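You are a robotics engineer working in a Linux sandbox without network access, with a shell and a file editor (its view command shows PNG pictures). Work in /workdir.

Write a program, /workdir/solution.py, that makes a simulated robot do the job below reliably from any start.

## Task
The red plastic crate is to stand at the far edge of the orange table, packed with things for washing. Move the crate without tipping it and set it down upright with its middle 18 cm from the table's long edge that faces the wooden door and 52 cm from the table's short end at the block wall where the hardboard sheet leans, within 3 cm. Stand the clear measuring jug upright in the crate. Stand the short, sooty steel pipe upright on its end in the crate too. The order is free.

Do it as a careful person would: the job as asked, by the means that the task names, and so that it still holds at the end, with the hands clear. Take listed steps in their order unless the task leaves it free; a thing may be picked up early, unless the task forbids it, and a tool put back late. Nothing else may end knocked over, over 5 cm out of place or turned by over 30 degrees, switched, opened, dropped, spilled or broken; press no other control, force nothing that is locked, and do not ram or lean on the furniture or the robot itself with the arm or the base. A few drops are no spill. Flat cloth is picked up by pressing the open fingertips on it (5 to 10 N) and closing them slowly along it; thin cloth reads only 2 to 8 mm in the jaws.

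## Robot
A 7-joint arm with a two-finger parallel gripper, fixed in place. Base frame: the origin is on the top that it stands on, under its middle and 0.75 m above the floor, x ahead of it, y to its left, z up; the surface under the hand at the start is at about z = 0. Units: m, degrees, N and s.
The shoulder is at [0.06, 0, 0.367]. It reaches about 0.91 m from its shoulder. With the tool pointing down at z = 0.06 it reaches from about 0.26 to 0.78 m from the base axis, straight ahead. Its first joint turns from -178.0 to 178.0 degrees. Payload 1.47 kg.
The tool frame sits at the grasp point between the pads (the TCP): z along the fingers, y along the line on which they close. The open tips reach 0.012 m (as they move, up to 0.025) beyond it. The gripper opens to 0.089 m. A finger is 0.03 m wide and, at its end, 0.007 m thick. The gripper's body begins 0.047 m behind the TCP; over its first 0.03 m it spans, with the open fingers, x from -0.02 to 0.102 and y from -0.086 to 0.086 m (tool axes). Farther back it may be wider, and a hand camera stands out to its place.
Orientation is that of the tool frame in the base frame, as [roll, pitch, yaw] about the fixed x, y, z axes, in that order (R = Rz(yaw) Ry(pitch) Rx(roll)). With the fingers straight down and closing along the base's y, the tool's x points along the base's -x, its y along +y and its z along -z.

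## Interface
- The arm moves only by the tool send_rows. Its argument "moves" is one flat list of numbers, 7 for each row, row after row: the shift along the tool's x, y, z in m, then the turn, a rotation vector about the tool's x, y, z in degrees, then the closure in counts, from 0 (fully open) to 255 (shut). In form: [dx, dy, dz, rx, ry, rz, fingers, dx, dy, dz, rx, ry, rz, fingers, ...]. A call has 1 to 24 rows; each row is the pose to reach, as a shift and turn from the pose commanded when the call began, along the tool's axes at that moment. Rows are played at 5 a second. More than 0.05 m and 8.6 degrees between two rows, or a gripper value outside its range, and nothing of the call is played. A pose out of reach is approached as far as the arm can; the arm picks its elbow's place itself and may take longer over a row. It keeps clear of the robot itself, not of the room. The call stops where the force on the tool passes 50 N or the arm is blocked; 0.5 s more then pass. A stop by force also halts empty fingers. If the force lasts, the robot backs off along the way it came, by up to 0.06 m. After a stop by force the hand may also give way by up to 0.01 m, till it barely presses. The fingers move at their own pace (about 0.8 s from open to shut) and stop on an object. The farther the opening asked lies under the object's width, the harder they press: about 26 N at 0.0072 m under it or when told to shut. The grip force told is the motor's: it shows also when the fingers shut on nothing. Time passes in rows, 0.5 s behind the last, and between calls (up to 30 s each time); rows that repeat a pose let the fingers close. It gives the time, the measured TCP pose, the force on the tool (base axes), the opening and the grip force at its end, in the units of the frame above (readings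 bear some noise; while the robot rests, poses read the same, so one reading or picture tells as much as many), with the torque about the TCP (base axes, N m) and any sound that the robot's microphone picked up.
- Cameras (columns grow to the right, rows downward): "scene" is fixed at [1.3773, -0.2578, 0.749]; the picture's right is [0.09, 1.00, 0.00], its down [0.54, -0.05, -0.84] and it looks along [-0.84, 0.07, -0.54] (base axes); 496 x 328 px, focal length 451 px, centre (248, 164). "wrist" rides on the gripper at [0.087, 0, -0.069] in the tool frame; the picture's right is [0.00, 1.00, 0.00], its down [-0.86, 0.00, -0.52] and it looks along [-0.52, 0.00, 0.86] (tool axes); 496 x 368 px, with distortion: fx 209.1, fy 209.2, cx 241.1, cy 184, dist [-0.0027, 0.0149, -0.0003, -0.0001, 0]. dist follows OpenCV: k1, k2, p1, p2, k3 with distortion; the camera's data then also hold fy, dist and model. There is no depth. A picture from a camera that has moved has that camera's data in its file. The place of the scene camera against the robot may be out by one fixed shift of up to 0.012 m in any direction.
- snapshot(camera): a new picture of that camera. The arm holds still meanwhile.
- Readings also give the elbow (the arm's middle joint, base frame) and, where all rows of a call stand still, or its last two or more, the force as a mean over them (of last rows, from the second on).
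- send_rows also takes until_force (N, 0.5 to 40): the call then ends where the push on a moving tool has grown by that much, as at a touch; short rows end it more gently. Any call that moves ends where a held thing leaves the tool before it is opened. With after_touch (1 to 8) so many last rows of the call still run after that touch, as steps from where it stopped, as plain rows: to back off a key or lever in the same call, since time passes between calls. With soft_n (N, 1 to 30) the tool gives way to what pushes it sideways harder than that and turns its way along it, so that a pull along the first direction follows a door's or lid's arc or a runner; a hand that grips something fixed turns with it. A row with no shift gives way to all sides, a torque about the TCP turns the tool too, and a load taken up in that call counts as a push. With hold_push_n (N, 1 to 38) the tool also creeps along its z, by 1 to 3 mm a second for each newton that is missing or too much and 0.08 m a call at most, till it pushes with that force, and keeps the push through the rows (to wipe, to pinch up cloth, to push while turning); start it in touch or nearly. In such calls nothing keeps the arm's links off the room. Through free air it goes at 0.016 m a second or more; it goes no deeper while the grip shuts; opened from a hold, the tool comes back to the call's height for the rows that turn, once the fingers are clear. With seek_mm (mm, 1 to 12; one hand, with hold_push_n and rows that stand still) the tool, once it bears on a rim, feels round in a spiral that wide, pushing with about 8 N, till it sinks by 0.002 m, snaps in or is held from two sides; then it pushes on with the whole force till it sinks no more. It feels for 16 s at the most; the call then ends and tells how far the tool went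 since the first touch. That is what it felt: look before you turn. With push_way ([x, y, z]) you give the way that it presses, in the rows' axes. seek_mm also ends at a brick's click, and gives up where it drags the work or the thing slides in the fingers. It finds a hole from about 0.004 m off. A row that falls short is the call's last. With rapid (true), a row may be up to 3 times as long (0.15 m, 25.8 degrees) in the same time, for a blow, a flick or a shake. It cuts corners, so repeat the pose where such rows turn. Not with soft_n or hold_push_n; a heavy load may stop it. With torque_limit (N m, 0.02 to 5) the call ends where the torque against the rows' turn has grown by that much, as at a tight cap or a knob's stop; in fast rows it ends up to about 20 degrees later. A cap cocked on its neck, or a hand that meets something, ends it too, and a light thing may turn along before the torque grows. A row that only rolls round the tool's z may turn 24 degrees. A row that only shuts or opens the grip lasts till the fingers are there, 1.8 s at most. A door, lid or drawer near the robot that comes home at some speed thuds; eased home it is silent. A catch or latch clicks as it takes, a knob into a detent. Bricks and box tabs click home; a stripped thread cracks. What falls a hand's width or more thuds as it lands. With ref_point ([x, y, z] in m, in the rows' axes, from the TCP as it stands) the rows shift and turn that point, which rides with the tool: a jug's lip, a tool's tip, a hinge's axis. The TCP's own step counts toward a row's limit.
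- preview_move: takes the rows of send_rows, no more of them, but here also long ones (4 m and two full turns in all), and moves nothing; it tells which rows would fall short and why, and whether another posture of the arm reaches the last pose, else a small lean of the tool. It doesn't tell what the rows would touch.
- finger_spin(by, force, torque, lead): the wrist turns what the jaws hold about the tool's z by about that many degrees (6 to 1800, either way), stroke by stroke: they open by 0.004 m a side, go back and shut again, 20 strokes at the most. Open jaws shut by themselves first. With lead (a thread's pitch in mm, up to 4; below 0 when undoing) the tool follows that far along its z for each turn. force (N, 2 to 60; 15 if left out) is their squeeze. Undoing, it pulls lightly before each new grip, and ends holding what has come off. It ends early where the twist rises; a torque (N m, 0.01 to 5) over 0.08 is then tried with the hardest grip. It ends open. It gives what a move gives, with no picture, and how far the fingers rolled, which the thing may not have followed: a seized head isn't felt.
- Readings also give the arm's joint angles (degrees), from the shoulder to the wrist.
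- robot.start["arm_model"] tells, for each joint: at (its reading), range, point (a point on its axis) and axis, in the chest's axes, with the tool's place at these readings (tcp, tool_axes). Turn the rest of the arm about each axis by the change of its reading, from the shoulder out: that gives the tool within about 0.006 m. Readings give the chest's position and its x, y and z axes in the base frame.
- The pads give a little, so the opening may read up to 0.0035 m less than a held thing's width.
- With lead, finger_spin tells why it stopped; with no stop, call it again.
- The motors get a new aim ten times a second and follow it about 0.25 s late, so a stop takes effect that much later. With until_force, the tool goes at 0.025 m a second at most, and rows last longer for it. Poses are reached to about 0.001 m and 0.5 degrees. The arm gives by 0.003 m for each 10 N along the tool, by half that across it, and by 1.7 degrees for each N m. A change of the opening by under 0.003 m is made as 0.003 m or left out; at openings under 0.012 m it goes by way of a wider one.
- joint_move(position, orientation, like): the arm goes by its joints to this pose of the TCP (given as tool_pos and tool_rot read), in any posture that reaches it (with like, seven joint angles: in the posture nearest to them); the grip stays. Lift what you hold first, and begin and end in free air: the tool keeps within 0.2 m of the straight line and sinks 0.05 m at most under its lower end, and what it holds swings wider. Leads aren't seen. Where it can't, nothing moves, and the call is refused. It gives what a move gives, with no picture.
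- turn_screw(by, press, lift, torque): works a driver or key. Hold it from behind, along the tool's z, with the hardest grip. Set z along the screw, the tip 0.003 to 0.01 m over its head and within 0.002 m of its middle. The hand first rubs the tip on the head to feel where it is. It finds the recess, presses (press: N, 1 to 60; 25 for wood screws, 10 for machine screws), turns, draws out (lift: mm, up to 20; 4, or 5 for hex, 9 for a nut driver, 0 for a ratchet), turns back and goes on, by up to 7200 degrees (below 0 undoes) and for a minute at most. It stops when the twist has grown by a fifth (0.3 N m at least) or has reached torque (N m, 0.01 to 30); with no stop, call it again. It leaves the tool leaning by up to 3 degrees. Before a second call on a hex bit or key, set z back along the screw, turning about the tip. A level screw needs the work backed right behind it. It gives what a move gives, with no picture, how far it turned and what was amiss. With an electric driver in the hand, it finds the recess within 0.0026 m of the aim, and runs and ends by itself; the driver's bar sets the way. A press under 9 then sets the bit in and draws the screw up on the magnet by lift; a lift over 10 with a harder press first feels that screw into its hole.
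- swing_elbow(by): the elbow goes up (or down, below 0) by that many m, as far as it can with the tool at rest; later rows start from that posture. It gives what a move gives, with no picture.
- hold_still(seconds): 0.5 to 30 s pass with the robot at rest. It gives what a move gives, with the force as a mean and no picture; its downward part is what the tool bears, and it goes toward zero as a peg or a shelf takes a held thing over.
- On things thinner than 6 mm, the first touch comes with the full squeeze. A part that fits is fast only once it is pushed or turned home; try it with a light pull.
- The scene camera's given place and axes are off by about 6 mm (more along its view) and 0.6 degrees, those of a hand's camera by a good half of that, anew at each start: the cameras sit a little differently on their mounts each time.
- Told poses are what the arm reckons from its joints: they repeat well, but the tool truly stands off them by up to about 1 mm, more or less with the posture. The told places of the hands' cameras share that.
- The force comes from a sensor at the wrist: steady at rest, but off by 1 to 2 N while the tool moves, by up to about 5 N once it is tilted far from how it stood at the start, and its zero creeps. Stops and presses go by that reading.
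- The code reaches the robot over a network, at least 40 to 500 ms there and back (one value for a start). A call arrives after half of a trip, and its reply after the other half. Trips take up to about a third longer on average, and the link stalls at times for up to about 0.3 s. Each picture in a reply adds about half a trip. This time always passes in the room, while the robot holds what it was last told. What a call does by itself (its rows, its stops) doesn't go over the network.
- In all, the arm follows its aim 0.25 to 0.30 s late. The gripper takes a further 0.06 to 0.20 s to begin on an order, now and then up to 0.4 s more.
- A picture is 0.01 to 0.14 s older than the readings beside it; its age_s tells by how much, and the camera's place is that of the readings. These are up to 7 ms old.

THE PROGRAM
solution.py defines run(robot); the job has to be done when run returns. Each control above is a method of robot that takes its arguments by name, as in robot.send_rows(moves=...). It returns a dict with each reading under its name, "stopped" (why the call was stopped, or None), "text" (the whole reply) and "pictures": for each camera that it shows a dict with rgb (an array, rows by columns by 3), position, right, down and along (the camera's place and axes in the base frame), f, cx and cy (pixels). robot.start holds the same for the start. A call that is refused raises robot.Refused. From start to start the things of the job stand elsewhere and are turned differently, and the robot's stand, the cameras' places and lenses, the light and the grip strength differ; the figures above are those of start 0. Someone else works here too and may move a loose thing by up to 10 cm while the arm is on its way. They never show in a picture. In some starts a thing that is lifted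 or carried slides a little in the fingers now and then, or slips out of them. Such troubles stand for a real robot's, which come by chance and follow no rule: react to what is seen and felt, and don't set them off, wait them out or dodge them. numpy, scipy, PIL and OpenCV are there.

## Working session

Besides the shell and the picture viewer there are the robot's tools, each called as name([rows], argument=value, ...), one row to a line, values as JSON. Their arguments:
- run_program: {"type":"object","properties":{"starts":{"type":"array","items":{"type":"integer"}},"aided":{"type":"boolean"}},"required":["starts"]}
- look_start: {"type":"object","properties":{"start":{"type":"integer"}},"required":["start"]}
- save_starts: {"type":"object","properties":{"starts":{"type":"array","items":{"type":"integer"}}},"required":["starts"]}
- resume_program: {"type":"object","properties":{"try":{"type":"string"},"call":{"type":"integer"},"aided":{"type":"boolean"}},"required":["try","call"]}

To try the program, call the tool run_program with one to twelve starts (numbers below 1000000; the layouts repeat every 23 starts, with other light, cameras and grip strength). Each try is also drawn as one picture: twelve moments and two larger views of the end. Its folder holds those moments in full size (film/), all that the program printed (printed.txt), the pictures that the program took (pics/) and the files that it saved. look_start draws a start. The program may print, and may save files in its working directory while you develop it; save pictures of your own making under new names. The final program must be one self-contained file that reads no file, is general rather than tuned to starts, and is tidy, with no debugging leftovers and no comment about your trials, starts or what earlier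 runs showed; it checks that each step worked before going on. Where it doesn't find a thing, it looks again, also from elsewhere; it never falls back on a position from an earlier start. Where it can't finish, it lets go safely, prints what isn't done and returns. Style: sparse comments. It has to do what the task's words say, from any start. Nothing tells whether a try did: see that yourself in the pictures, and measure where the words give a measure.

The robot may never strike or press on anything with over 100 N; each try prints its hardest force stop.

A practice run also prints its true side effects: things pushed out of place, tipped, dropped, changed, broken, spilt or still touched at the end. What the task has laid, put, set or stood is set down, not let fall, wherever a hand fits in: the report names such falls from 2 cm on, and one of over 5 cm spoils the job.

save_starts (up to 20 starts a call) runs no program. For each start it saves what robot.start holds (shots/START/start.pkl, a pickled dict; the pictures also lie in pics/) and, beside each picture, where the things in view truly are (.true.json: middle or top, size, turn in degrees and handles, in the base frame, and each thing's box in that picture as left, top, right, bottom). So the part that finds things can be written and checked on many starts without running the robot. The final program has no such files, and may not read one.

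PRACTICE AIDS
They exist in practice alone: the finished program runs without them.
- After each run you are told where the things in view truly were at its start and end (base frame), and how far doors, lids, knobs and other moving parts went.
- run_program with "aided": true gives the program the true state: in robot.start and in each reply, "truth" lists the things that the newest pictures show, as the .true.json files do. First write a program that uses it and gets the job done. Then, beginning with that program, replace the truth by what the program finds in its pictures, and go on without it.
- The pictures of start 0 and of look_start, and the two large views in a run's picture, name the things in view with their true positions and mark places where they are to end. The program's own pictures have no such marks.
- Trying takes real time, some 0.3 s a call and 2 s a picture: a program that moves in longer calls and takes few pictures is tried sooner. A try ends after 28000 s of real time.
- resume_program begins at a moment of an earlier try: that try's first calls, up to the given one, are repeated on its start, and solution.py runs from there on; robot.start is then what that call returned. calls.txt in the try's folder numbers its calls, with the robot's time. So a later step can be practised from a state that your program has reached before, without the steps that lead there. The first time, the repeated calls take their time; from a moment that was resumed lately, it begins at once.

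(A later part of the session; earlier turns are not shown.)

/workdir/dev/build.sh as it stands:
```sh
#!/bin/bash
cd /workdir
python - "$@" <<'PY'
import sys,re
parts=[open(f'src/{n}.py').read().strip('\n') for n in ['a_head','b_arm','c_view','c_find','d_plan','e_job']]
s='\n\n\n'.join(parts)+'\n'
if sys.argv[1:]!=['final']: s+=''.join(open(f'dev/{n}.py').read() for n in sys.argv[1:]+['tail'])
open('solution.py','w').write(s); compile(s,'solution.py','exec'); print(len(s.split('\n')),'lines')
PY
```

```bash
cd /workdir; cat src/c_view.py src/c_find.py
```

```text
def camera_pose(picture):
    axes = np.array([picture["right"], picture["down"], picture["along"]], float).T
    return Pose(np.array(picture["position"], float), Rotation.from_matrix(axes).as_matrix())


class View:
    """A wrist picture with its colour cues; the hand's own pixels count as unseen."""

    def __init__(self, picture, tool, opening):
        self.told = self.pose = camera_pose(picture)
        self.focal = np.array([picture["f"], picture.get("fy", picture["f"])])
        self.centre = np.array([picture["cx"], picture["cy"]]) - 0.5
        self.dist = np.array(picture.get("dist", np.zeros(5)), float)
        self.rgb = cv2.GaussianBlur(np.asarray(picture["rgb"], np.float32), (0, 0), 0.6)
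        red, green, blue = np.moveaxis(self.rgb, -1, 0)
        redness, warmth = 1 - green / (red + 1), (green - blue) / (red + 8)
        self.haze = blue / (red + 8)
        self.reddish = ramp(redness, 0.25, 0.35) * ramp(red, 20, 35) * ramp(warmth, -0.2, -0.12)
        lit = self.reddish > 0.5
        tint, level = (np.percentile(warmth[lit], 70), np.percentile(red[lit], 85)) if lit.any() else (0.15, 200)
        tint = np.clip(tint, 0.1, 0.19)
        orange = ramp(warmth, 0.4 * tint, 0.75 * tint)
        self.table = self.reddish * orange * ramp(redness, 0.4, 0.5)
        self.crate = self.reddish * (1 - orange)
        self.board = ramp(warmth, tint, tint + 0.05) * ramp(warmth, 0.55, 0.45) * ramp(redness, 0.35, 0.28)
        self.light = red / level
        self.seen = np.ones(self.rgb.shape[:2], np.uint8)
        self.seen[int(0.94 * len(self.seen)):] = 0
        half = opening / 2
        for side in (-1, 1):
            pad = grid([-0.018, 0.018], [half - 0.003, half + 0.013], [-0.03, 0.028 - 0.15 * opening])
            links = np.vstack([grid([-0.02, 0.02], [half, half + 0.024], [-0.012 - 0.15 * opening]),
                               grid([-0.02, 0.02], [half - 0.012, half + 0.055], [-0.06])])
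            for part in (pad, links):
                corners = self.project(tool(part * [1, side, 1]))[0]
                cv2.fillConvexPoly(self.seen, cv2.convexHull(corners.astype(np.int32)), 0)

    def project(self, points):
        local = self.pose.local(points)
        ahead = local[..., 2] > 0.005
        xy = local[..., :2] / np.maximum(local[..., 2:], 0.005)
        r2 = np.minimum((xy ** 2).sum(-1, keepdims=True), 2.6)
        k1, k2, p1, p2, k3 = self.dist
        xy = xy * (1 + r2 * (k1 + r2 * (k2 + r2 * k3)) + 2 * xy @ [[p2], [p1]]) + r2 * [p2, p1]
        return xy * self.focal + self.centre, ahead

    def sample(self, image, points):
        """The image's values at these points of the room, NaN where they are unseen."""
        pixels, ahead = self.project(points)
        at = np.moveaxis(pixels, -1, 0)[::-1]
        seen = ahead & (map_coordinates(self.seen, at, order=0) > 0)
        return np.where(seen, map_coordinates(image, at, order=1), np.nan).astype(np.float32)

    def pixel_size(self, point):
        return float(np.linalg.norm(point - self.pose.p)) / self.focal[0]


class Eye:
    def __init__(self, robot, arm):
        self.robot, self.arm = robot, arm
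        self.mount = arm.pose.inverse() @ camera_pose(robot.start["pictures"]["wrist"])
        self.error = standing(0, 0)

    def take(self):
        view = View(self.robot.snapshot(camera="wrist")["pictures"]["wrist"], self.arm.pose, self.arm.opening)
        view.pose = view.told @ self.error
        return view

    def calibrate(self, views):
        self.error = calibrate(views)
        for view in views:
            view.pose = view.told @ self.error

    def look_at(self, target, height, slant=0, twist=0):
        """A view of the target from that height, as near to that slant and twist as the arm allows."""
        kin = self.arm.kin
        azimuth = kin.polar(target)[0]
        options = []
        for yaw, angle in product((0, -45, 45, -90, 90, -150, 150), range(-30, 61, 10)):
            R = pointing(azimuth + yaw, angle + 21)
            camera = target - (height - target[2]) * (np.tan(np.radians(angle)) * heading(azimuth + yaw) - UP)
            options.append((abs(angle - slant) + abs(yaw - twist) / 12, Pose(camera - R @ self.mount.p, R)))
        poses = [pose for _, pose in sorted(options, key=lambda option: option[0])]
        for pose in [pose for pose, q in zip(poses, kin.solve(poses)) if q[3] < 160][:8]:
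            if self.arm.travel(pose):
                return self.take()
        raise Failed("no place to look from")

    def look_round(self, offset=0):
        return [self.take() for azimuth in range(offset - 120, 101, 40)
                if self.arm.travel(Pose(self.arm.kin.at(azimuth, 0.45, 0.6), pointing(azimuth, 40)))]


def ramp(x, low, high):
    return np.clip((x - low) / (high - low), 0, 1)


def plane(centre, reach, cell, z):
    steps = np.arange(-round(reach / cell), round(reach / cell) + 1) * cell
    x, y = np.meshgrid(centre[0] + steps, centre[1] + steps)
    return np.stack([x, y, np.full_like(x, z)], -1)


def mean(values, axis=None, least=1):
    """Mean of what is not NaN; fewer than `least` values count for less."""
    return np.nansum(values, axis) / np.maximum(np.isfinite(values).sum(axis), least)


def mount_error(x):
    return Pose(x[:3], Rotation.from_rotvec(x[3:]).as_matrix())


def calibrate(views):
    """The camera's offset on its mount that makes the marks on the table agree between views."""
    cells = plane(np.mean([view.told.p for view in views], 0), 1.0, 0.003, 0.0)
    maps = []
    for view in views:
        marks = np.nan_to_num(view.sample(view.haze, cells), nan=0.17)
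        near = np.linalg.norm(cells - view.pose.p, axis=-1) < 1.6 * view.pose.p[2]
        clear = np.nan_to_num(view.sample(1 - view.crate, cells), nan=-20.0)
        table = np.nan_to_num(view.sample(view.table, cells))
        usable = near & (cv2.blur(table, (21, 21)) > 0.8) & (cv2.blur(clear, (25, 25)) > 0.9)
        maps.append(((255 * ramp(cv2.GaussianBlur(marks, (0, 0), 1), 0.1, 0.6)).astype(np.uint8), usable))
    matches = []
    for (a, (first, usable)), (b, (second, also)) in combinations(zip(views, maps), 2):
        corners = cv2.goodFeaturesToTrack(first, 40, 0.03, 8, mask=(usable & also).astype(np.uint8))
        if corners is not None:
            moved, found, _ = cv2.calcOpticalFlowPyrLK(first, second, corners, None, winSize=(15, 15), maxLevel=1)
            ends = [np.c_[0.003 * c[found.ravel() > 0, 0], np.zeros(found.sum())] + cells[0, 0] for c in (corners, moved)]
            matches.append((a.told, a.pose.local(ends[0]), b.told, b.pose.local(ends[1])))

    def on_table(camera, rays):
        rays = rays @ camera.R.T
        return camera.p[:2] - rays[:, :2] * camera.p[2] / rays[:, 2:]

    def gaps(a, u, b, v):
        return (on_table(a, u) - on_table(b, v)).ravel() / (0.0013 * (a.p[2] + b.p[2]))

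    def misfit(x):
        error = mount_error(x)
        return np.concatenate([np.arcsinh(gaps(a @ error, u, b @ error, v)) for a, u, b, v in matches] + [x / spread])

    spread = np.repeat([0.004, 0.007], 3)
    return mount_error(least_squares(misfit, np.zeros(6), bounds=(-4 * spread, 4 * spread), x_scale=spread).x)


def rectangle(low, high, z, margin=0.02, spacing=0.01):
    """Points along the sides of a rectangle, with their outward normals."""
    points, normals = [], []
    for axis, (side, limit) in product((0, 1), ((-1, low), (1, high))):
        for along in np.arange(low[1 - axis] + margin, high[1 - axis] - margin, spacing):
            points.append([limit[0], along, z] if axis == 0 else [along, limit[1], z])
            normals.append(side * np.eye(3)[axis])
    return np.array(points), np.array(normals)


def tally(views, cue, cells):
    """Sum of a cue over the views at each cell, and how many views see the cell."""
    values = np.array([view.sample(getattr(view, cue), cells) for view in views])
    return np.nansum(values, 0), np.isfinite(values).sum(0).astype(np.float32)


def gather(image, offsets, weights, cell):
    """For each cell, the weighted sum of the image at these offsets from it."""
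    at = np.round(offsets[:, :2] / cell).astype(int)
    size = np.abs(at).max()
    kernel = np.zeros((2 * size + 1,) * 2, np.float32)
    np.add.at(kernel, (at[:, 1] + size, at[:, 0] + size), weights)
    return cv2.filter2D(image.astype(np.float32), -1, kernel, borderType=cv2.BORDER_CONSTANT)


def best_pose(cells, yaws, score):
    maps = np.array([score(yawed(yaw).T) for yaw in yaws])
    k, row, column = np.unravel_index(maps.argmax(), maps.shape)
    return float(maps.max()), standing(*cells[row, column, :2], yaws[k])


def fit_edges(views, cue, pose, points, normals, reaches):
    """Moves an outline onto the edges where a cue ends; also gives the points that lie on one."""
    for reach in reaches:
        offsets = np.linspace(-reach, reach, 41)
        p, n = pose(points), normals @ pose.R.T
        slopes = np.c_[n[:, :2], np.cross(p - pose.p, n)[:, 2]]
        index, gaps, sizes = [], [], []
        for view in views:
            profile = view.sample(getattr(view, cue), p[:, None] + offsets[:, None] * n[:, None])
            facing = ((view.pose.p - p) * n).sum(1) < 0.012
            good = facing & np.isfinite(profile).all(1)
            good &= (profile[:, :12].max(1) > 0.7) & (profile[:, -4:].mean(1) < 0.3)
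            index += list(np.flatnonzero(good))
            gaps += list(offsets[np.argmax(np.cumsum(profile[good] - 0.5, 1), 1)] + reach / 40)
            sizes += [view.pixel_size(point) for point in p[good]]
        if len(index) < 8:
            return pose, np.zeros(len(points), bool)
        fit = least_squares(lambda x: np.r_[(slopes[index] @ x - gaps) / np.maximum(sizes, reach / 8), 10 * x],
                            np.zeros(3), loss="cauchy", x_scale=0.01)
        pose = Pose(pose.p + [*fit.x[:2], 0], yawed(np.degrees(fit.x[2])) @ pose.R)
    return pose, np.isin(np.arange(len(points)), np.array(index)[np.abs(fit.fun[:-3]) < 1.5])


# The table's frame: origin at the corner of the door's edge and the hardboard's end, x toward that end.
TABLE_EDGE = rectangle([-TABLE_LENGTH, -TABLE_WIDTH], [0, 0], 0.0)
CRATE_EDGE = rectangle(-CRATE_HALF, CRATE_HALF, CRATE_HEIGHT - 0.002, 0.025, 0.006)


BOARD_STRIP = grid(np.arange(0.02, 0.08, 0.015), np.arange(-TABLE_WIDTH, -0.66, 0.015), [0])


def spot_table(views):
    """The outline that holds the most orange, with none beyond its sides or the hardboard's end."""
    cell = 0.015
    cells = plane([0, 0], 2.0, cell, 0.0)
    table, board = (total / np.maximum(count, 1) for total, count in
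                    (tally(views, cue, cells) for cue in ("table", "board")))
    area = grid(np.arange(-TABLE_LENGTH, 0.2, cell / 2), np.arange(-TABLE_WIDTH - 0.2, 0.2, cell / 2), [0])
    x, y, _ = area.T
    weights = np.where(x > 0.008, -2.0, np.where((y > 0.008) | (y < -TABLE_WIDTH - 0.03), -1.0, 0.25))
    return best_pose(cells, np.arange(0, 360, 1.5),
                     lambda R: gather(table, area @ R, weights, cell) + gather(board, BOARD_STRIP @ R, 1.0, cell))[1]


def fit_table(views, table):
    """The table's frame from the two edges that the goal is measured from, or None."""
    points, normals = TABLE_EDGE
    used = normals.sum(1) > 0
    table, found = fit_edges(views, "table", table, points[used], normals[used], (0.06, 0.03, 0.018))
    on_end, on_side = normals[used][found].sum(0)[:2]
    board, count = tally(views, "board", table(BOARD_STRIP))
    return table if on_end >= 8 and on_side >= 25 and board.sum() > 0.5 * count.sum() else None


def find_crate(views, centre, reach, yaws=range(0, 180, 3)):
    cell = 0.004 if reach < 0.3 else 0.008
    cells = plane(centre, reach + 0.28, cell, CRATE_HEIGHT)
    total, count = tally(views, "crate", cells)
    inside = np.linalg.norm((cells - centre)[..., :2], axis=-1) < reach
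    points, normals = CRATE_EDGE
    rim = np.vstack([points + by * normals for by in (-0.014, -0.006, 0.006, 0.014)])
    signs = np.repeat([1, 1, -1, -1], len(points))
    _, crate = best_pose(cells, yaws, lambda R: inside * gather(total - count / 2, rim @ R, signs, cell))
    crate, found = fit_edges(views, "crate", crate, points, normals, (0.016, 0.01))
    return crate if np.abs(normals[found]).sum(0)[:2].min() >= 10 and found.sum() >= 45 else None


def crate_still_there(view, crate):
    """Whether the crate's colour ends at the rim of each wall that is in view."""
    points, normals = CRATE_EDGE
    sight = crate.local(view.pose.p) - points
    facing = ((sight * normals).sum(1) < 0.02) & (sight[:, 2] > 0.48 * np.linalg.norm(sight, axis=1))
    inside, outside = (view.sample(view.crate, crate(points + by * normals)) for by in (-0.01, 0.016))
    steps = np.where(facing, inside - outside, np.nan)
    walls = [steps[normals @ normal > 0.5] for normal in np.unique(normals, axis=0)]
    return min((mean(wall) for wall in walls if np.isfinite(wall).sum() >= 8), default=0) > 0.4


def round_about(view, image, centre, reach, cell, z, radii):
    """For each cell of a plane, the image on circles about it: radius, direction, row, column."""
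    margin = round(max(radii) / cell) + 1
    top = view.sample(image, plane(centre, reach + margin * cell, cell, z))
    size = len(top) - 2 * margin
    return np.array([[top[j:j + size, i:i + size] for i, j, _ in np.round(ring(r / cell, 0) + margin).astype(int)]
                     for r in radii])


def pipe_evidence(view, centre, reach, cell, z):
    """The bore is a black disc in lighter, reddish surroundings."""
    gap = max(0.004, 1.6 * view.pixel_size(centre))
    radii = 0.006, PIPE_RADIUS - gap - 0.001, PIPE_RADIUS + gap
    middle, inner, outer = round_about(view, view.light, centre, reach, cell, z + PIPE_HEIGHT, radii)
    around = round_about(view, view.reddish, centre, reach, cell, z + PIPE_HEIGHT, (PIPE_RADIUS + 2 * gap,))[0]
    black = ramp(mean(middle, 0), 0.28, 0.16) * ramp(mean(around, 0), 0.3, 0.6)
    return black * ramp(np.log((outer + 0.05) / (inner + 0.05)), 0.2, 1.0)


def rim_evidence(inner, rim, outer):
    return 0.6 * np.clip((rim - outer) / 0.05, -1, 1) + 0.4 * np.clip((rim - inner) / 0.03, -1, 1)


def jug_evidence(view, centre, reach, cell, z):
    """The rim is a pale ring and the foot a pale disc, with the table or the crate showing through."""
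    def rings(image, height, *radii):
        return round_about(view, image, centre, reach, cell, z + height, radii)

    gap, radius = max(0.003, 2.2 * view.pixel_size(centre)), JUG_RIM - 0.0013
    rim = rim_evidence(*rings(view.haze, JUG_HEIGHT, radius - gap, radius, radius + gap))
    inner, outer = rings(view.haze, 0.003, JUG_FOOT - 0.001 - gap, JUG_FOOT - 0.001 + gap)
    foot = mean(np.clip((inner - outer) / 0.05, -1, 1), 0, 12)
    return (0.7 * rim + 0.3 * foot) * ramp(mean(rings(view.reddish, JUG_HEIGHT, 0.6 * radius)[0], 0), 0.2, 0.5)


EVIDENCE = {"pipe": pipe_evidence, "jug": jug_evidence}
CONVINCING = {"pipe": 0.7, "jug": 0.58}


def circles(name, views, centre, reach, z, cell, count=1, bias=None):
    """The likeliest places of the pipe's or the jug's mouth, with their scores."""
    cells = plane(centre, reach, cell, z)
    total, seen = np.zeros((2, *cells.shape[:2]))
    for view in views:
        evidence = EVIDENCE[name](view, centre, reach, cell, z)
        total += np.nansum(evidence, 0)
        seen += np.isfinite(evidence).sum(0)
    score = total / np.maximum(seen, 12 if len(views) == 1 else 36)
    if bias:
        score += bias(cells)
    peaks = []
    for _ in range(count):
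        at = np.unravel_index(score.argmax(), score.shape)
        peaks.append((float(score[at]), standing(*cells[at][:2], z=z)))
        score[np.linalg.norm(cells - cells[at], axis=-1) < 0.06] = 0
    return peaks


def handle_direction(views, jug):
    """The jug's yaw from its handle and its spout, and how clearly they show."""
    arm = grid(np.arange(0.068, 0.095, 0.004), [0], [0.13])
    spout = np.array([(0.0587 + 0.0135 * (1 - abs(a) / 30) ** 1.3) * heading(180 + a) + JUG_HEIGHT * UP
                      for a in range(-15, 16, 3)])
    yaws = np.arange(0, 360, 2)
    turns = np.array([yawed(yaw).T for yaw in yaws])
    scores = np.zeros(len(yaws))
    for view in views:
        def haze(points):
            return view.sample(view.haze, jug.p + points @ turns)

        gap = max(0.003, 2.2 * view.pixel_size(jug.p + JUG_HEIGHT * UP)) * heading(0)
        for side in (-1, 1):
            step = haze(arm + [0, side * 0.006, 0]) - haze(arm + [0, side * 0.016, 0])
            scores += mean(np.clip(step / 0.05, -1, 1), 1, len(arm)) / 2
        scores += mean(rim_evidence(haze(spout + gap), haze(spout), haze(spout - gap)), 1, len(spout))
    scores = sum(np.roll(scores, by) for by in (-1, 0, 1)) / 3
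    best = scores.argmax()
    return yaws[best], (scores[best] - scores[np.abs(wrap(yaws - yaws[best])) > 30].max()) / len(views)


def silhouette(view, points, level, count=64):
    """The outline of points as the view shows it on a level plane, with its outward normals."""
    camera = view.pose.p
    flat = camera + (points - camera) * (camera[2] - level) / (camera[2] - points[:, 2:])
    hull = cv2.convexHull(flat[:, :2].astype(np.float32))[:, 0]
    hull = np.vstack([hull, hull[:1]])
    along = np.r_[0, np.cumsum(np.linalg.norm(np.diff(hull, axis=0), axis=1))]
    outline = np.stack([np.interp(np.arange(count) * along[-1] / count, along, c) for c in hull.T], 1)
    normals = (np.roll(outline, -1, 0) - np.roll(outline, 1, 0)) @ [[0, -1], [1, 0]]
    return outline, normals / np.linalg.norm(normals, axis=1)[:, None]


def find_lying(name, views, centre, reach, z, cell, yaws):
    """Score and pose of the best match for the thing on its side, which is hazier than what is round it."""
    foot, mouth = RADII[name]
    level = z + (foot + mouth) / 2
    body = lying(name, 0, 0, 0, z)(np.vstack([ring(foot, 0), ring(mouth, HEIGHT[name])]))
    cells = plane(centre, reach + 0.12, cell, level)
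    slopes, seen = [], 0
    for view in views:
        haze = view.sample(view.haze, cells)
        dy, dx = np.gradient(cv2.GaussianBlur(np.minimum(haze, 1), (5, 5), 0.003 / cell), cell)
        slopes.append(np.nan_to_num([dx, dy] / (np.hypot(dx, dy) + 4)))
        seen += cv2.blur(np.isfinite(haze).astype(np.float32), (round(HEIGHT[name] / cell),) * 2)
    weight = (np.abs(cells - centre)[..., :2].max(-1) <= reach) / np.maximum(seen, min(len(views), 2))

    def score(R):
        total = 0
        for view, slope in zip(views, slopes):
            outline, normals = silhouette(view, body @ R + centre * [1, 1, 0], level)
            total -= sum(gather(*pair, cell) for pair in zip(slope, [outline - centre[:2]] * 2, normals.T / len(outline)))
        return weight * total

    best, pose = best_pose(cells, yaws, score)
    return best, lying(name, *pose.p[:2], pose.yaw, z)


def with_handle(views, jug):
    """The lying jug rolled to where its handle shows as a pale line."""
    bar = grid([0.092], [0], np.linspace(0.045, 0.115, 12))

    def ridge(view, pose):
        across = np.cross(pose.R[:, 2], pose(bar[6]) - view.pose.p)
        left, on, right = (view.sample(view.haze, pose(bar) + by * across / np.linalg.norm(across))
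                           for by in (-0.012, 0, 0.012))
        return mean(np.clip((on - np.maximum(left, right)) / 0.05, -1, 1), 0, len(bar))

    poses = [jug @ standing(0, 0, side * roll) for side in (-1, 1) for roll in range(60, 150, 3)]
    return max(poses, key=lambda pose: sum(ridge(view, pose) for view in views))
```

```bash
cd /workdir; cat src/d_plan.py src/e_job.py
```

```text
def box_gap(points, centre, half):
    d = np.abs(points - centre) - half
    return np.linalg.norm(np.maximum(d, 0), axis=-1) + np.minimum(d.max(-1), 0)


def column_gap(points, radius, height):
    d = np.stack([np.linalg.norm(points[..., :2], axis=-1) - radius,
                  np.abs(points[..., 2] - height / 2) - height / 2], -1)
    return np.linalg.norm(np.maximum(d, 0), axis=-1) + np.minimum(d.max(-1), 0)


def crate_gap(points):
    half = CRATE_HEIGHT / 2
    outside = box_gap(points, [0, 0, half], [*CRATE_HALF, half])
    return np.maximum(outside, (CRATE_INNER - np.abs(points[..., :2])).min(-1))


def pipe_gap(points):
    return column_gap(points, PIPE_RADIUS, PIPE_HEIGHT)


def handle_gap(points):
    return box_gap(points, [0.08, 0, 0.08], [0.022, 0.012, 0.055])


def jug_gap(points):
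    spout = box_gap(points, [-0.06, 0, 0.13], [0.013, 0.012, 0.015])
    return np.minimum(column_gap(points, JUG_RIM, JUG_HEIGHT), np.minimum(handle_gap(points), spout))


GAP = {"crate": crate_gap, "pipe": pipe_gap, "jug": jug_gap}
OUTLINE = {
    "pipe": np.vstack([ring(PIPE_RADIUS, z, 8) for z in (0, PIPE_HEIGHT / 2, PIPE_HEIGHT)]),
    "jug": np.vstack([ring(JUG_FOOT, 0, 12), ring(0.056, 0.09, 12), ring(JUG_RIM, JUG_HEIGHT, 12),
                      grid([0.102], [-0.012, 0.012], [0.03, 0.08, 0.135]), [[-0.073, 0, JUG_HEIGHT]]]),
}
WIDE = {"crate": 0.055, "pipe": 0.085, "jug": 0.05}
LOOSE = {"crate": 0.045, "pipe": 0.064, "jug": 0.034}
GRIPPED = {"crate": (0.005, 0.02), "pipe": (0.033, 0.047), "jug": (0.002, 0.013)}
STANDOFF = {"crate": 0.075, "pipe": 0.056, "jug": 0.055}
WEIGHT = {"crate": 10.0, "pipe": 1.0, "jug": 1.6}


def hand_outline(opening):
    half = opening / 2
    fingers = [(x, side * (half + out), z) for x, side in product((-0.015, 0.015), (-1, 1))
               for out, z in ((0, 0.022), (0.007, 0.022), (0.012, 0), (0.028, -0.025))]
    body = grid([-0.02, 0.02], np.linspace(-half - 0.042, half + 0.042, 7), [-0.047, -0.077])
    camera = grid([0.05, 0.075, 0.102], [-0.025, 0.025], [-0.047, -0.09])
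    wrist = [ring(0.05, z, 10) for z in (-0.105, -0.14, -0.18, -0.23)]
    return np.vstack([fingers, body, camera, *wrist])


def without(things, name):
    return {key: pose for key, pose in things.items() if key != name}


def clearance(points, things):
    gaps = [GAP[name](pose.local(points)).min() for name, pose in things.items()]
    return min(gaps, default=1.0)


def pipe_grasps(pipe):
    for yaw, tilt in product(range(0, 360, 15), (0, -12, 12, -24, 24, 36)):
        yield abs(tilt) / 12, Pose(pipe([0, 0, PIPE_HEIGHT - 0.032]), pointing(yaw, tilt))


def jug_grasps(jug):
    """Pinches of the wall, away from the handle and the spout."""
    flare = np.degrees(np.arctan2(JUG_RIM - JUG_FOOT, JUG_HEIGHT))
    angles = [side * a for side in (-1, 1) for a in range(45, 140, 15)]
    for angle, way, tilt in product(angles, (-1, 1), (0, 10, 20, 28, 35, 42, 48, -12, -24)):
        depth = 0.023 - 0.015 * abs(tilt) / 45
        wall = Pose(jug((JUG_RIM - 0.003) * heading(angle) + (JUG_HEIGHT - depth) * UP),
                    jug.R @ yawed(angle) @ turn([0, 1, 0], flare))
        grasp = wall @ Pose(np.zeros(3), pointing(90 * way, tilt))
        if handle_gap(jug.local(grasp(hand_outline(0.01)))).min() > 0.008:
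            yield abs(tilt) / 12 + (abs(abs(angle) - 90) / 40) ** 2, grasp


GRASPS = {"pipe": pipe_grasps, "jug": jug_grasps}


def approach(kin, name, grasp):
    """From travel height to the grasp; at the last pose but one the fingertips are just over the thing."""
    near = grasp.backed(STANDOFF[name] + 0.035)
    azimuth, radius = kin.polar(near.p)
    farthest = 0.66 + 0.15 * np.linalg.norm(grasp.R[:2, 2])
    high = Pose(kin.at(azimuth, np.clip(radius, 0.3, farthest), TRAVEL_HEIGHT), grasp.R)
    return [high, between(high, near, 0.5), near, grasp.backed(STANDOFF[name]), grasp]


def carry_path(kin, start, end, spin, lift):
    """Up, round the base with the thing kept level, and straight down."""
    (a0, r0), (a1, r1) = kin.polar(start.p), kin.polar(end.p)
    top = np.interp(r0, [0, 0.3, 0.65, 0.67, 1], [0.18, 0.3, 0.65, 0.65, 0.98])
    radii = [top, *np.linspace(np.clip(r0, 0.3, 0.7), r1, 6)[1:]]
    arc = [Pose(kin.at(a0 + s * (a1 - a0), r, start.p[2] + lift), yawed(s * spin) @ start.R)
           for s, r in zip(np.linspace(0, 1, 6), radii)]
    low = start.shifted(0.03 * UP)
    return [low, between(low, arc[0], 0.5), *arc, between(arc[-1], end, 0.5), end]


def plan_placing(kin, name, thing, grasp, others):
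    """The path of the tool that takes a gripped, upright thing to a free spot in the crate."""
    crate = others["crate"]
    held = grasp.inverse() @ thing
    shape = np.vstack([held(OUTLINE[name]), hand_outline(LOOSE[name])])
    options = []
    for u, v in grid([-0.11, -0.09, -0.07, 0.07, 0.09, 0.11], [-0.075, -0.05, -0.025, 0, 0.025, 0.05, 0.075]):
        spot = crate([u, v, CRATE_FLOOR])
        swing = kin.polar(spot)[0] - kin.polar(thing.p)[0]
        for extra in range(-180, 181, 20):
            end = Pose(spot, yawed(swing + extra) @ thing.R) @ held.inverse()
            room = clearance(end(shape), others)
            if room > 0.008:
                cost = -min(room, 0.035) * 150 + abs(extra) / 150 + 3 * kin.polar(end.p)[1] - 5 * abs(u)
                options.append((cost, end, swing + extra))
    options.sort(key=lambda option: option[0])
    lift = CRATE_HEIGHT + 0.035 - thing.p[2]
    for first in range(0, min(len(options), 240), 40):
        paths = [carry_path(kin, grasp, end, spin, lift) + [end.backed(0.06)]
                 for _, end, spin in options[first:first + 40]]
        for path, count in zip(paths, kin.followed([[grasp] + path for path in paths])):
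            if count > len(path) and all(clearance(pose(shape), others) > 0.008 for pose in path[1:-1]):
                return path[:-1]
    return None


def plan_grasps(kin, name, things):
    """Grasps that can be reached and that lead into the crate, the best first."""
    others = without(things, name)
    hand, options = hand_outline(WIDE[name]), []
    for cost, grasp in GRASPS[name](things[name]):
        path = approach(kin, name, grasp)
        room = min(clearance(pose(hand), others) for pose in path)
        if room > 0.006 and clearance(grasp(hand[16:]), {name: things[name]}) > 0.005:
            twist = abs(wrap(grasp.yaw - kin.polar(grasp.p)[0]))
            options.append((cost - 100 * min(room, 0.03) + twist / 200, path + [grasp.shifted(0.03 * UP)]))
    options.sort(key=lambda option: option[0])
    paths = [path for _, path in options]
    reached = [path for path, count in zip(paths, kin.followed(paths) if paths else []) if count == len(path)]
    for path in reached[:25]:
        placing = plan_placing(kin, name, things[name], path[-2], others)
        if placing:
            yield path[-2], placing


def crate_route(crate, goal, obstacles):
    """Crate poses that lead to the goal, and the least gap to the obstacles on the way."""
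    points = np.vstack([pose(OUTLINE[name]) for name, pose in obstacles.items()] + [[9.0, 9.0, 0.0]])
    here = goal.local(crate.p)
    best = None
    for lane in (None, 0.0, 0.03, 0.06):
        corners = [here, np.zeros(3)] if lane is None else [here, [lane, here[1], 0], [lane, 0, 0], np.zeros(3)]
        corners = goal(np.array(corners, float) * [1, 1, 0])
        along = np.r_[0, np.cumsum(np.linalg.norm(np.diff(corners, axis=0), axis=1) + 1e-9)]
        twist = wrap(goal.yaw - crate.yaw, 180)
        route = [standing(*(np.interp(s * along[-1], along, c) for c in corners.T[:2]), crate.yaw + s * twist)
                 for s in np.linspace(0, 1, 25)]
        gap = min(box_gap(pose.local(points)[:, :2], 0, CRATE_HALF).min() for pose in route[2:])
        if best is None or min(gap, 0.05) > best[0] + 0.004:
            best = gap, route
    return best[1], best[0]


def plan_crate_grasps(kin, route, things):
    """Grips in the middle of a long wall, each with the part of the route that it can do."""
    options = []
    for side, way in product((-1, 1), (0, 180)):
        grip = Pose(np.array([0, side * (CRATE_HALF[1] - 0.0065), CRATE_HEIGHT - 0.044]), pointing(way))
        grasp = route[0] @ grip
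        leant = Pose(grip.p + 0.02 * UP, turn([-side, 0, 0], 12) @ grip.R)
        start = approach(kin, "crate", grasp)
        count = min(kin.followed([start + [pose @ tool for pose in route] for tool in (grip, leant)])) - len(start)
        if count > 3 and clearance(grasp(hand_outline(WIDE["crate"])), without(things, "crate")) > 0.004:
            twist = abs(wrap(grasp.yaw - kin.polar(grasp.p)[0]))
            options.append((twist / 360 - count, grip, count))
    return [option[1:] for option in sorted(options, key=lambda option: option[0])]


class Job:
    def __init__(self, robot):
        self.arm = Arm(robot)
        self.kin = self.arm.kin
        self.eye = Eye(robot, self.arm)
        self.table = self.goal = None
        self.things, self.missed = {}, {}
        self.sweeps = 0

    def look_round(self):
        self.sweeps += 1
        return self.eye.look_round(-20 * (self.sweeps % 2 == 0))

    def survey(self):
        views = self.look_round()
        rough = spot_table(views)
        for x, y, height, twist in ((-0.1, -0.7, 0.6, 0), (-0.1, -0.3, 0.6, 0), (-0.5, -0.45, 0.46, 45),
                                    (-0.85, -0.45, 0.46, -45)):
            views.append(self.eye.look_at(rough([x, y, 0]), height, 10, twist))
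        self.eye.calibrate(views)
        self.table = fit_table(views, rough) or fit_table(views, spot_table(views))
        if self.table is None:
            raise Failed("the table's edges are not to be made out")
        self.goal = self.table @ standing(-FROM_SHORT_END, -FROM_LONG_EDGE, 90)
        self.things = {name: guess for name in GAP for guess in self.search(name, views)[:1]}

    def search(self, name, views):
        """Likely places of a thing anywhere on the table."""
        half = np.array([TABLE_LENGTH, TABLE_WIDTH]) / 2
        middle = self.table([*-half, 0])
        if name == "crate":
            return [crate for crate in [find_crate(views, middle, 0.7)] if crate]
        peaks = circles(name, views, middle, 0.8, 0.0, 0.004, 3,
                        lambda cells: -1.0 * (box_gap(self.table.local(cells)[..., :2], -half, half) > 0))
        return [pose for _, pose in peaks]

    def guesses(self, name):
        if name in self.things:
            yield self.things[name]
        yield from self.search(name, self.look_round())

    def in_crate(self, pose):
        return bool((np.abs(self.things["crate"].local(pose.p)[:2]) < CRATE_INNER).all())

    def find(self, name, views, guess):
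        if name == "crate":
            return find_crate(views, guess.p, 0.16)
        score, rough = circles(name, views, guess.p, 0.15, guess.p[2], 0.002,
                               bias=lambda cells: 0.15 * (np.linalg.norm(cells - guess.p, axis=-1) < 0.015))[0]
        if score < CONVINCING[name]:
            return None
        thing = circles(name, views, rough.p, 0.012, CRATE_FLOOR * self.in_crate(rough), 0.001)[0][1]
        if name == "jug":
            yaw, clarity = handle_direction(views, thing)
            return Pose(thing.p, yawed(yaw)) if clarity > 0.25 or len(views) > 1 else None
        return thing

    def locate(self, name):
        """Finds a thing anew: at its last place, from above and from aside, then all over the table."""
        for guess in self.guesses(name):
            views = []
            for slant, twist in ((0, 0), (20, 45)):
                height = 0.58 if name == "crate" else 0.46
                views.append(self.eye.look_at(guess.p + 0.08 * UP, height, slant, twist))
                found = self.find(name, views, guess)
                if found:
                    self.things[name] = found
                    return found
        raise Failed(f"the {name} is not to be seen standing")

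    def still_there(self, name, refine):
        view, thing = self.eye.take(), self.things[name]
        if name == "crate":
            return crate_still_there(view, thing)
        score, seen = circles(name, [view], thing.p, 0.01, thing.p[2], 0.001)[0]
        if refine and score > 0.55:
            self.things[name] = Pose(seen.p, thing.R)
        return score > 0.38

    def reach(self, name, grasp):
        """Brings the open hand round the thing, looking on the way whether it is still there."""
        arm, planned = self.arm, self.things[name]
        # A thing that was missed from close by, yet then found in the same place, is just hard to see there.
        wary = name not in self.missed or distance(self.missed[name], planned) > 0.012
        high, _, near, over, _ = approach(self.kin, name, grasp)
        arm.set_opening(WIDE[name])
        for stop in (high, near, over, grasp):
            pose = stop.shifted(self.things[name].p - planned.p)
            if stop is not high and not arm.feel_to(pose, 6):
                trouble = f"the hand met something on its way to the {name}"
            elif (stop is grasp and name == "crate") or self.still_there(name, stop is not grasp) or not wary:
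                continue
            else:
                self.missed[name] = planned
                trouble = f"the {name} is not where it was"
            if stop is not high:
                arm.follow(arm.pose.backed(0.05), step=0.015)
            raise Failed(trouble)

    def holds(self, name):
        low, high = GRIPPED[name]
        return low < self.arm.opening < high

    def bears(self, name, empty):
        return empty[2] - self.arm.force()[2] > 0.45 * WEIGHT[name]

    def release(self, name):
        self.arm.set_opening(max(LOOSE[name], self.arm.opening + 0.012))
        self.arm.follow(self.arm.pose.backed(STANDOFF[name] + 0.012), step=0.015)
        self.arm.rise()

    def move_crate(self, route):
        arm, crate = self.arm, self.things["crate"]
        for grip, count in plan_crate_grasps(self.kin, route, self.things):
            if arm.travel(approach(self.kin, "crate", crate @ grip)[0]):
                break
        else:
            raise Failed("no way to grip the crate")
        self.reach("crate", crate @ grip)
        empty = arm.force()
        arm.set_opening(0)
        shut, reached = arm.opening, crate
        if not self.holds("crate"):
            self.release("crate")
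            raise Failed("the crate's wall is not in the grip")

        # The crate's weight prises the jaws apart; leaning the hand by as much keeps it level.
        lean = 0.0
        for height in (0.004, 0.007, 0.009, 0.011, 0.013, 0.017):
            lean = min(lean + 3.5, 5.5 + 1440 * max(arm.opening - shut, 0), 13)
            tool = Pose(grip.p + height * UP, turn([-np.sign(grip.p[1]), 0, 0], lean) @ grip.R)
            arm.follow(crate @ tool, step=0.003, swing=1.5)
        if self.bears("crate", empty):
            arm.follow(*[pose @ tool for pose in route[2:count]], step=0.016, swing=2, until_force=7)
            reached = min(route, key=lambda pose: distance(pose @ tool, arm.pose))
        slipped = not self.bears("crate", empty)
        if not slipped:
            arm.follow(arm.pose.shifted(-0.025 * UP), step=0.002, until_force=6)
        arm.follow(Pose(arm.pose.p - 0.002 * UP, (reached @ grip).R), swing=2.5)
        for name in [name for name in GRASPS if self.in_crate(self.things[name])] + ["crate"]:
            self.things[name] = reached @ crate.inverse() @ self.things[name]
        self.release("crate")
        if slipped:
            raise Failed("the crate slipped")

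    def set_down(self, name, end):
        """Lowers the held thing until it stands; False if it meets nothing at about that height."""
        arm = self.arm
        if arm.pose.p[2] > end.p[2] + 0.03 and not arm.feel_to(end.shifted(0.03 * UP), 4, tries=3):
            return self.holds(name) and arm.pose.p[2] < end.p[2] + 0.06
        return not arm.feel_to(end.shifted(-0.025 * UP), 4, step=0.002, tries=3) and self.holds(name)

    def pack(self, name):
        arm = self.arm
        for grasp, (_, *aloft, _, end) in plan_grasps(self.kin, name, self.things):
            if arm.travel(approach(self.kin, name, grasp)[0]):
                break
        else:
            raise Failed(f"no way to grip the {name}")
        self.reach(name, grasp)
        grasp, empty = arm.pose, arm.force()
        held, low = grasp.inverse() @ self.things[name], grasp.shifted(0.03 * UP)
        arm.set_opening(0)
        if not self.holds(name):
            self.release(name)
            raise Failed(f"the {name} is not in the grip")
        if not (arm.follow(low, step=0.008) and self.bears(name, empty)):
            if self.holds(name):
                self.set_down(name, grasp)
            self.release(name)
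            raise Failed(f"the {name} did not come up")
        done = arm.follow(*aloft, step=0.03) and self.holds(name) and self.set_down(name, end)
        if not done and self.holds(name):
            back = [low, *aloft][::-1]
            nearest = min(range(len(back)), key=lambda i: (round(distance(back[i], arm.pose), 2), -back[i].p[2]))
            arm.follow(*back[nearest:], step=0.03)
            self.set_down(name, grasp)
        below = arm.pose @ held
        self.things[name] = standing(*below.p[:2], below.yaw, CRATE_FLOOR * self.in_crate(below))
        self.release(name)
        if not done:
            raise Failed(f"the {name} did not get into the crate")

    def step(self):
        """Does the next thing that fresh looks show to be missing; True when there is none."""
        if self.goal is None:
            self.survey()
        crate = self.locate("crate")
        if distance(crate, self.goal) > (0.02 if any(map(self.packed, GRASPS)) else 0.012):
            outside = {name: self.things[name] for name in GRASPS if not self.in_crate(self.locate(name))}
            route, gap = crate_route(crate, self.goal, outside)
            if gap > 0.012:
                self.move_crate(route)
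            else:
                self.pack(min(outside, key=lambda name: crate_route(crate, self.goal, {name: outside[name]})[1]))
            return False
        for name in GRASPS:
            if not self.in_crate(self.locate(name)):
                self.pack(name)
                return False
        return True

    def packed(self, name):
        return name in self.things and "crate" in self.things and self.in_crate(self.things[name])

    def left_undone(self):
        placed = self.goal and "crate" in self.things and distance(self.things["crate"], self.goal) < 0.03
        return ["the crate is not at its place"] * (not placed) + [
            f"the {name} does not stand in the crate" for name in GRASPS if not self.packed(name)]


def run(robot):
    job = Job(robot)
    setbacks = 0
    for _ in range(20):
        try:
            if job.step():
                return
        except (Failed, robot.Refused) as reason:
            print("Setback:", reason)
            setbacks += 1
            if setbacks == 8:
                break
    job.arm.rise()
    print("Not done:", "; ".join(job.left_undone()) or "the last check")
```

```bash
cd /workdir; dev/build.sh final; cp solution.py fallback_v1.py
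```

```text
1054 lines
```

run_program(starts=[200,201,202,203,204,205,206,207])

```text
start 200: the program ran to its end; ended at 503 s after 295 calls; force stops 0; side effects: none; picture: runs/016_start200/film.png
truly, at the start (base frame, m): plastic crate middle [0.491, 0.314, 0.085], turned 0.0 degrees; bare back strip top [0.6, 0.17, 0.0], turned -90.0 degrees; measuring jug middle [0.24, -0.16, 0.073], turned -108.0 degrees; crate top [0.491, 0.314, 0.012], turned 0.0 degrees; steel pipe mould middle [0.292, -0.005, 0.058], turned -20.0 degrees; deep blue tray middle [0.082, 0.539, 0.03], turned -102.0 degrees; purple mixing bowl middle [0.022, 0.465, 0.055], turned -90.0 degrees; pink rice paddle middle [0.015, 0.425, 0.066], turned 80.0 degrees; pink spatula middle [0.025, 0.254, 0.003], turned 8.0 degrees
truly, at the end (base frame, m): plastic crate middle [0.556, -0.155, 0.085], turned 0.0 degrees; bare back strip top [0.6, 0.17, 0.0], turned -90.0 degrees; measuring jug middle [0.216, -0.254, 0.073], turned -109.0 degrees; crate top [0.556, -0.155, 0.012], turned 0.0 degrees; steel pipe mould middle [0.488, -0.186, 0.07], turned -41.0 degrees; wooden rammer middle [-0.033, -0.513, 0.017], turned -176.0 degrees; pink serving spoon middle [0.0, -0.29, 0.007], turned -90.0 degrees; wooden spoon middle [0.045, -0.49, 0.008], turned -87.0 degrees; red basin middle [0.205, -0.555, 0.041], turned -90.0 degrees
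Setback: the jug is not where it was
Setback: the jug is not where it was
Setback: the pipe is not to be seen standing
Setback: the pipe is not to be seen standing
Setback: the pipe is not to be seen standing
Setback: the pipe is not where it was
Setback: the pipe is not to be seen standing
Setback: the pipe is not in the grip
Not done: the pipe does not stand in the crate; the jug does not stand in the crate

start 201: the program ran to its end; ended at 235 s after 107 calls; force stops 0; side effects: none; picture: runs/016_start201/film.png
truly, at the start (base frame, m): plastic crate middle [0.318, -0.356, 0.085], turned 45.0 degrees; bare back strip top [0.304, -0.304, 0.0], turned -45.0 degrees; measuring jug middle [0.205, -0.777, 0.073], turned -84.0 degrees; crate top [0.318, -0.356, 0.012], turned 45.0 degrees; steel pipe mould middle [0.132, -0.64, 0.058], turned 51.0 degrees
truly, at the end (base frame, m): plastic crate middle [0.503, -0.569, 0.085], turned 45.0 degrees; bare back strip top [0.304, -0.304, 0.0], turned -45.0 degrees; measuring jug middle [0.459, -0.636, 0.085], turned -84.0 degrees; crate top [0.503, -0.569, 0.012], turned 45.0 degrees; steel pipe mould middle [0.536, -0.502, 0.07], turned 176.0 degrees

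start 202: the program ran to its end; ended at 295 s after 138 calls; force stops 0; side effects: none; picture: runs/016_start202/film.png
truly, at the start (base frame, m): plastic crate middle [0.445, -0.066, 0.085], turned 90.0 degrees; bare back strip top [0.43, 0.0, 0.0], turned 0.0 degrees; measuring jug middle [0.735, -0.409, 0.073], turned -167.0 degrees; crate top [0.445, -0.066, 0.012], turned 90.0 degrees; steel pipe mould middle [0.474, -0.4, 0.058], turned -43.0 degrees; charcoal lump middle [0.317, -0.427, 0.004], turned 0.0 degrees; deep blue tray middle [0.06, -0.518, 0.03], turned -12.0 degrees; purple mixing bowl middle [0.135, -0.578, 0.055], turned 0.0 degrees; pink rice paddle middle [0.175, -0.585, 0.066], turned 170.0 degrees; pink spatula middle [0.346, -0.575, 0.003], turned 98.0 degrees; starch lump middle [0.469, -0.466, 0.004], turned 150.0 degrees; charcoal lump middle [0.408, -0.589, 0.003], turned 0.0 degrees
truly, at the end (base frame, m): plastic crate middle [0.759, -0.046, 0.085], turned 90.0 degrees; bare back strip top [0.43, 0.0, 0.0], turned 0.0 degrees; measuring jug middle [0.778, -0.12, 0.085], turned -138.0 degrees; steel pipe mould middle [0.731, 0.026, 0.07], turned 2.0 degrees

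start 203: the program ran to its end; ended at 244 s after 111 calls; force stops 0; side effects: none; picture: runs/016_start203/film.png
truly, at the start (base frame, m): plastic crate middle [0.556, 0.351, 0.085], turned 0.0 degrees; bare back strip top [0.6, 0.17, 0.0], turned -90.0 degrees; measuring jug middle [0.193, -0.343, 0.073], turned 97.0 degrees; crate top [0.556, 0.351, 0.012], turned 0.0 degrees; steel pipe mould middle [0.214, 0.187, 0.058], turned -144.0 degrees
truly, at the end (base frame, m): plastic crate middle [0.554, -0.155, 0.085], turned 0.0 degrees; bare back strip top [0.6, 0.17, 0.0], turned -90.0 degrees; measuring jug middle [0.613, -0.12, 0.085], turned 152.0 degrees; crate top [0.554, -0.155, 0.012], turned 0.0 degrees; steel pipe mould middle [0.462, -0.152, 0.07], turned 145.0 degrees

start 204: the program ran to its end; ended at 605 s after 315 calls; force stops 0; side effects: measuring jug tipped; picture: runs/016_start204/film.png
truly, at the start (base frame, m): plastic crate middle [0.468, -0.078, 0.085], turned 90.0 degrees; bare back strip top [0.33, 0.0, 0.0], turned 0.0 degrees; measuring jug middle [0.756, -0.405, 0.073], turned 6.0 degrees; crate top [0.468, -0.078, 0.012], turned 90.0 degrees; steel pipe mould middle [0.309, -0.502, 0.058], turned 92.0 degrees
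truly, at the end (base frame, m): plastic crate middle [0.657, -0.045, 0.085], turned 90.0 degrees; bare back strip top [0.33, 0.0, 0.0], turned 0.0 degrees; measuring jug middle [0.673, 0.011, 0.06], turned 8.0 degrees; crate top [0.657, -0.045, 0.012], turned 90.0 degrees; steel pipe mould middle [0.554, 0.068, 0.033], turned 10.0 degrees; low brown carton middle [1.025, -0.083, 0.048], turned 0.0 degrees
Setback: the jug did not get into the crate
Setback: the pipe is not to be seen standing
Setback: the pipe is not to be seen standing
Setback: the pipe is not to be seen standing
Setback: the pipe is not to be seen standing
Setback: the pipe is not to be seen standing
Setback: the pipe is not to be seen standing
Setback: the pipe is not to be seen standing
Not done: the last check

start 205: the program ran to its end; ended at 275 s after 136 calls; force stops 0; side effects: none; picture: runs/016_start205/film.png
truly, at the start (base frame, m): plastic crate middle [0.448, -0.073, 0.085], turned 90.0 degrees; bare back strip top [0.33, 0.0, 0.0], turned 0.0 degrees; measuring jug middle [0.687, -0.438, 0.073], turned 150.0 degrees; crate top [0.448, -0.073, 0.012], turned 90.0 degrees; steel pipe mould middle [0.368, -0.332, 0.058], turned 137.0 degrees; charcoal lump middle [0.217, -0.427, 0.004], turned 0.0 degrees; starch lump middle [0.369, -0.466, 0.004], turned 150.0 degrees; pink spatula middle [0.246, -0.575, 0.003], turned 98.0 degrees; starch lump middle [0.372, -0.565, 0.003], turned 100.0 degrees; charcoal lump middle [0.308, -0.589, 0.003], turned 0.0 degrees
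truly, at the end (base frame, m): plastic crate middle [0.66, -0.045, 0.085], turned 90.0 degrees; bare back strip top [0.33, 0.0, 0.0], turned 0.0 degrees; measuring jug middle [0.693, -0.109, 0.085], turned 49.0 degrees; crate top [0.66, -0.045, 0.012], turned 90.0 degrees; steel pipe mould middle [0.634, 0.024, 0.07], turned -174.0 degrees

start 206: the program ran to its end; ended at 315 s after 143 calls; force stops 0; side effects: none; picture: runs/016_start206/film.png
truly, at the start (base frame, m): plastic crate middle [0.625, -0.047, 0.085], turned 90.0 degrees; bare back strip top [0.43, 0.0, 0.0], turned 0.0 degrees; measuring jug middle [0.706, -0.398, 0.073], turned 59.0 degrees; crate top [0.625, -0.047, 0.012], turned 90.0 degrees; steel pipe mould middle [0.268, -0.231, 0.058], turned -37.0 degrees
truly, at the end (base frame, m): plastic crate middle [0.762, -0.045, 0.085], turned 90.0 degrees; bare back strip top [0.43, 0.0, 0.0], turned 0.0 degrees; measuring jug middle [0.797, -0.101, 0.085], turned 63.0 degrees; crate top [0.762, -0.045, 0.012], turned 90.0 degrees; steel pipe mould middle [0.736, 0.027, 0.07], turned 12.0 degrees
Setback: the pipe did not come up
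Setback: the jug is not where it was

start 207: the program ran to its end; ended at 307 s after 153 calls; force stops 0; side effects: none; picture: runs/016_start207/film.png
truly, at the start (base frame, m): plastic crate middle [0.465, -0.022, 0.085], turned 90.0 degrees; bare back strip top [0.43, 0.0, 0.0], turned 0.0 degrees; measuring jug middle [0.627, -0.469, 0.073], turned -147.0 degrees; crate top [0.465, -0.022, 0.012], turned 90.0 degrees; steel pipe mould middle [0.178, -0.253, 0.058], turned -159.0 degrees; charcoal lump middle [0.317, -0.427, 0.004], turned 0.0 degrees; starch lump middle [0.469, -0.466, 0.004], turned 150.0 degrees; pink spatula middle [0.346, -0.575, 0.003], turned 98.0 degrees
truly, at the end (base frame, m): plastic crate middle [0.759, -0.05, 0.085], turned 90.0 degrees; bare back strip top [0.43, 0.0, 0.0], turned 0.0 degrees; measuring jug middle [0.761, -0.137, 0.085], turned -139.0 degrees; crate top [0.759, -0.05, 0.012], turned 90.0 degrees; steel pipe mould middle [0.733, 0.023, 0.07], turned -89.0 degrees
Setback: the crate slipped
Setback: the jug is not where it was
Setback: the jug did not get into the crate
```

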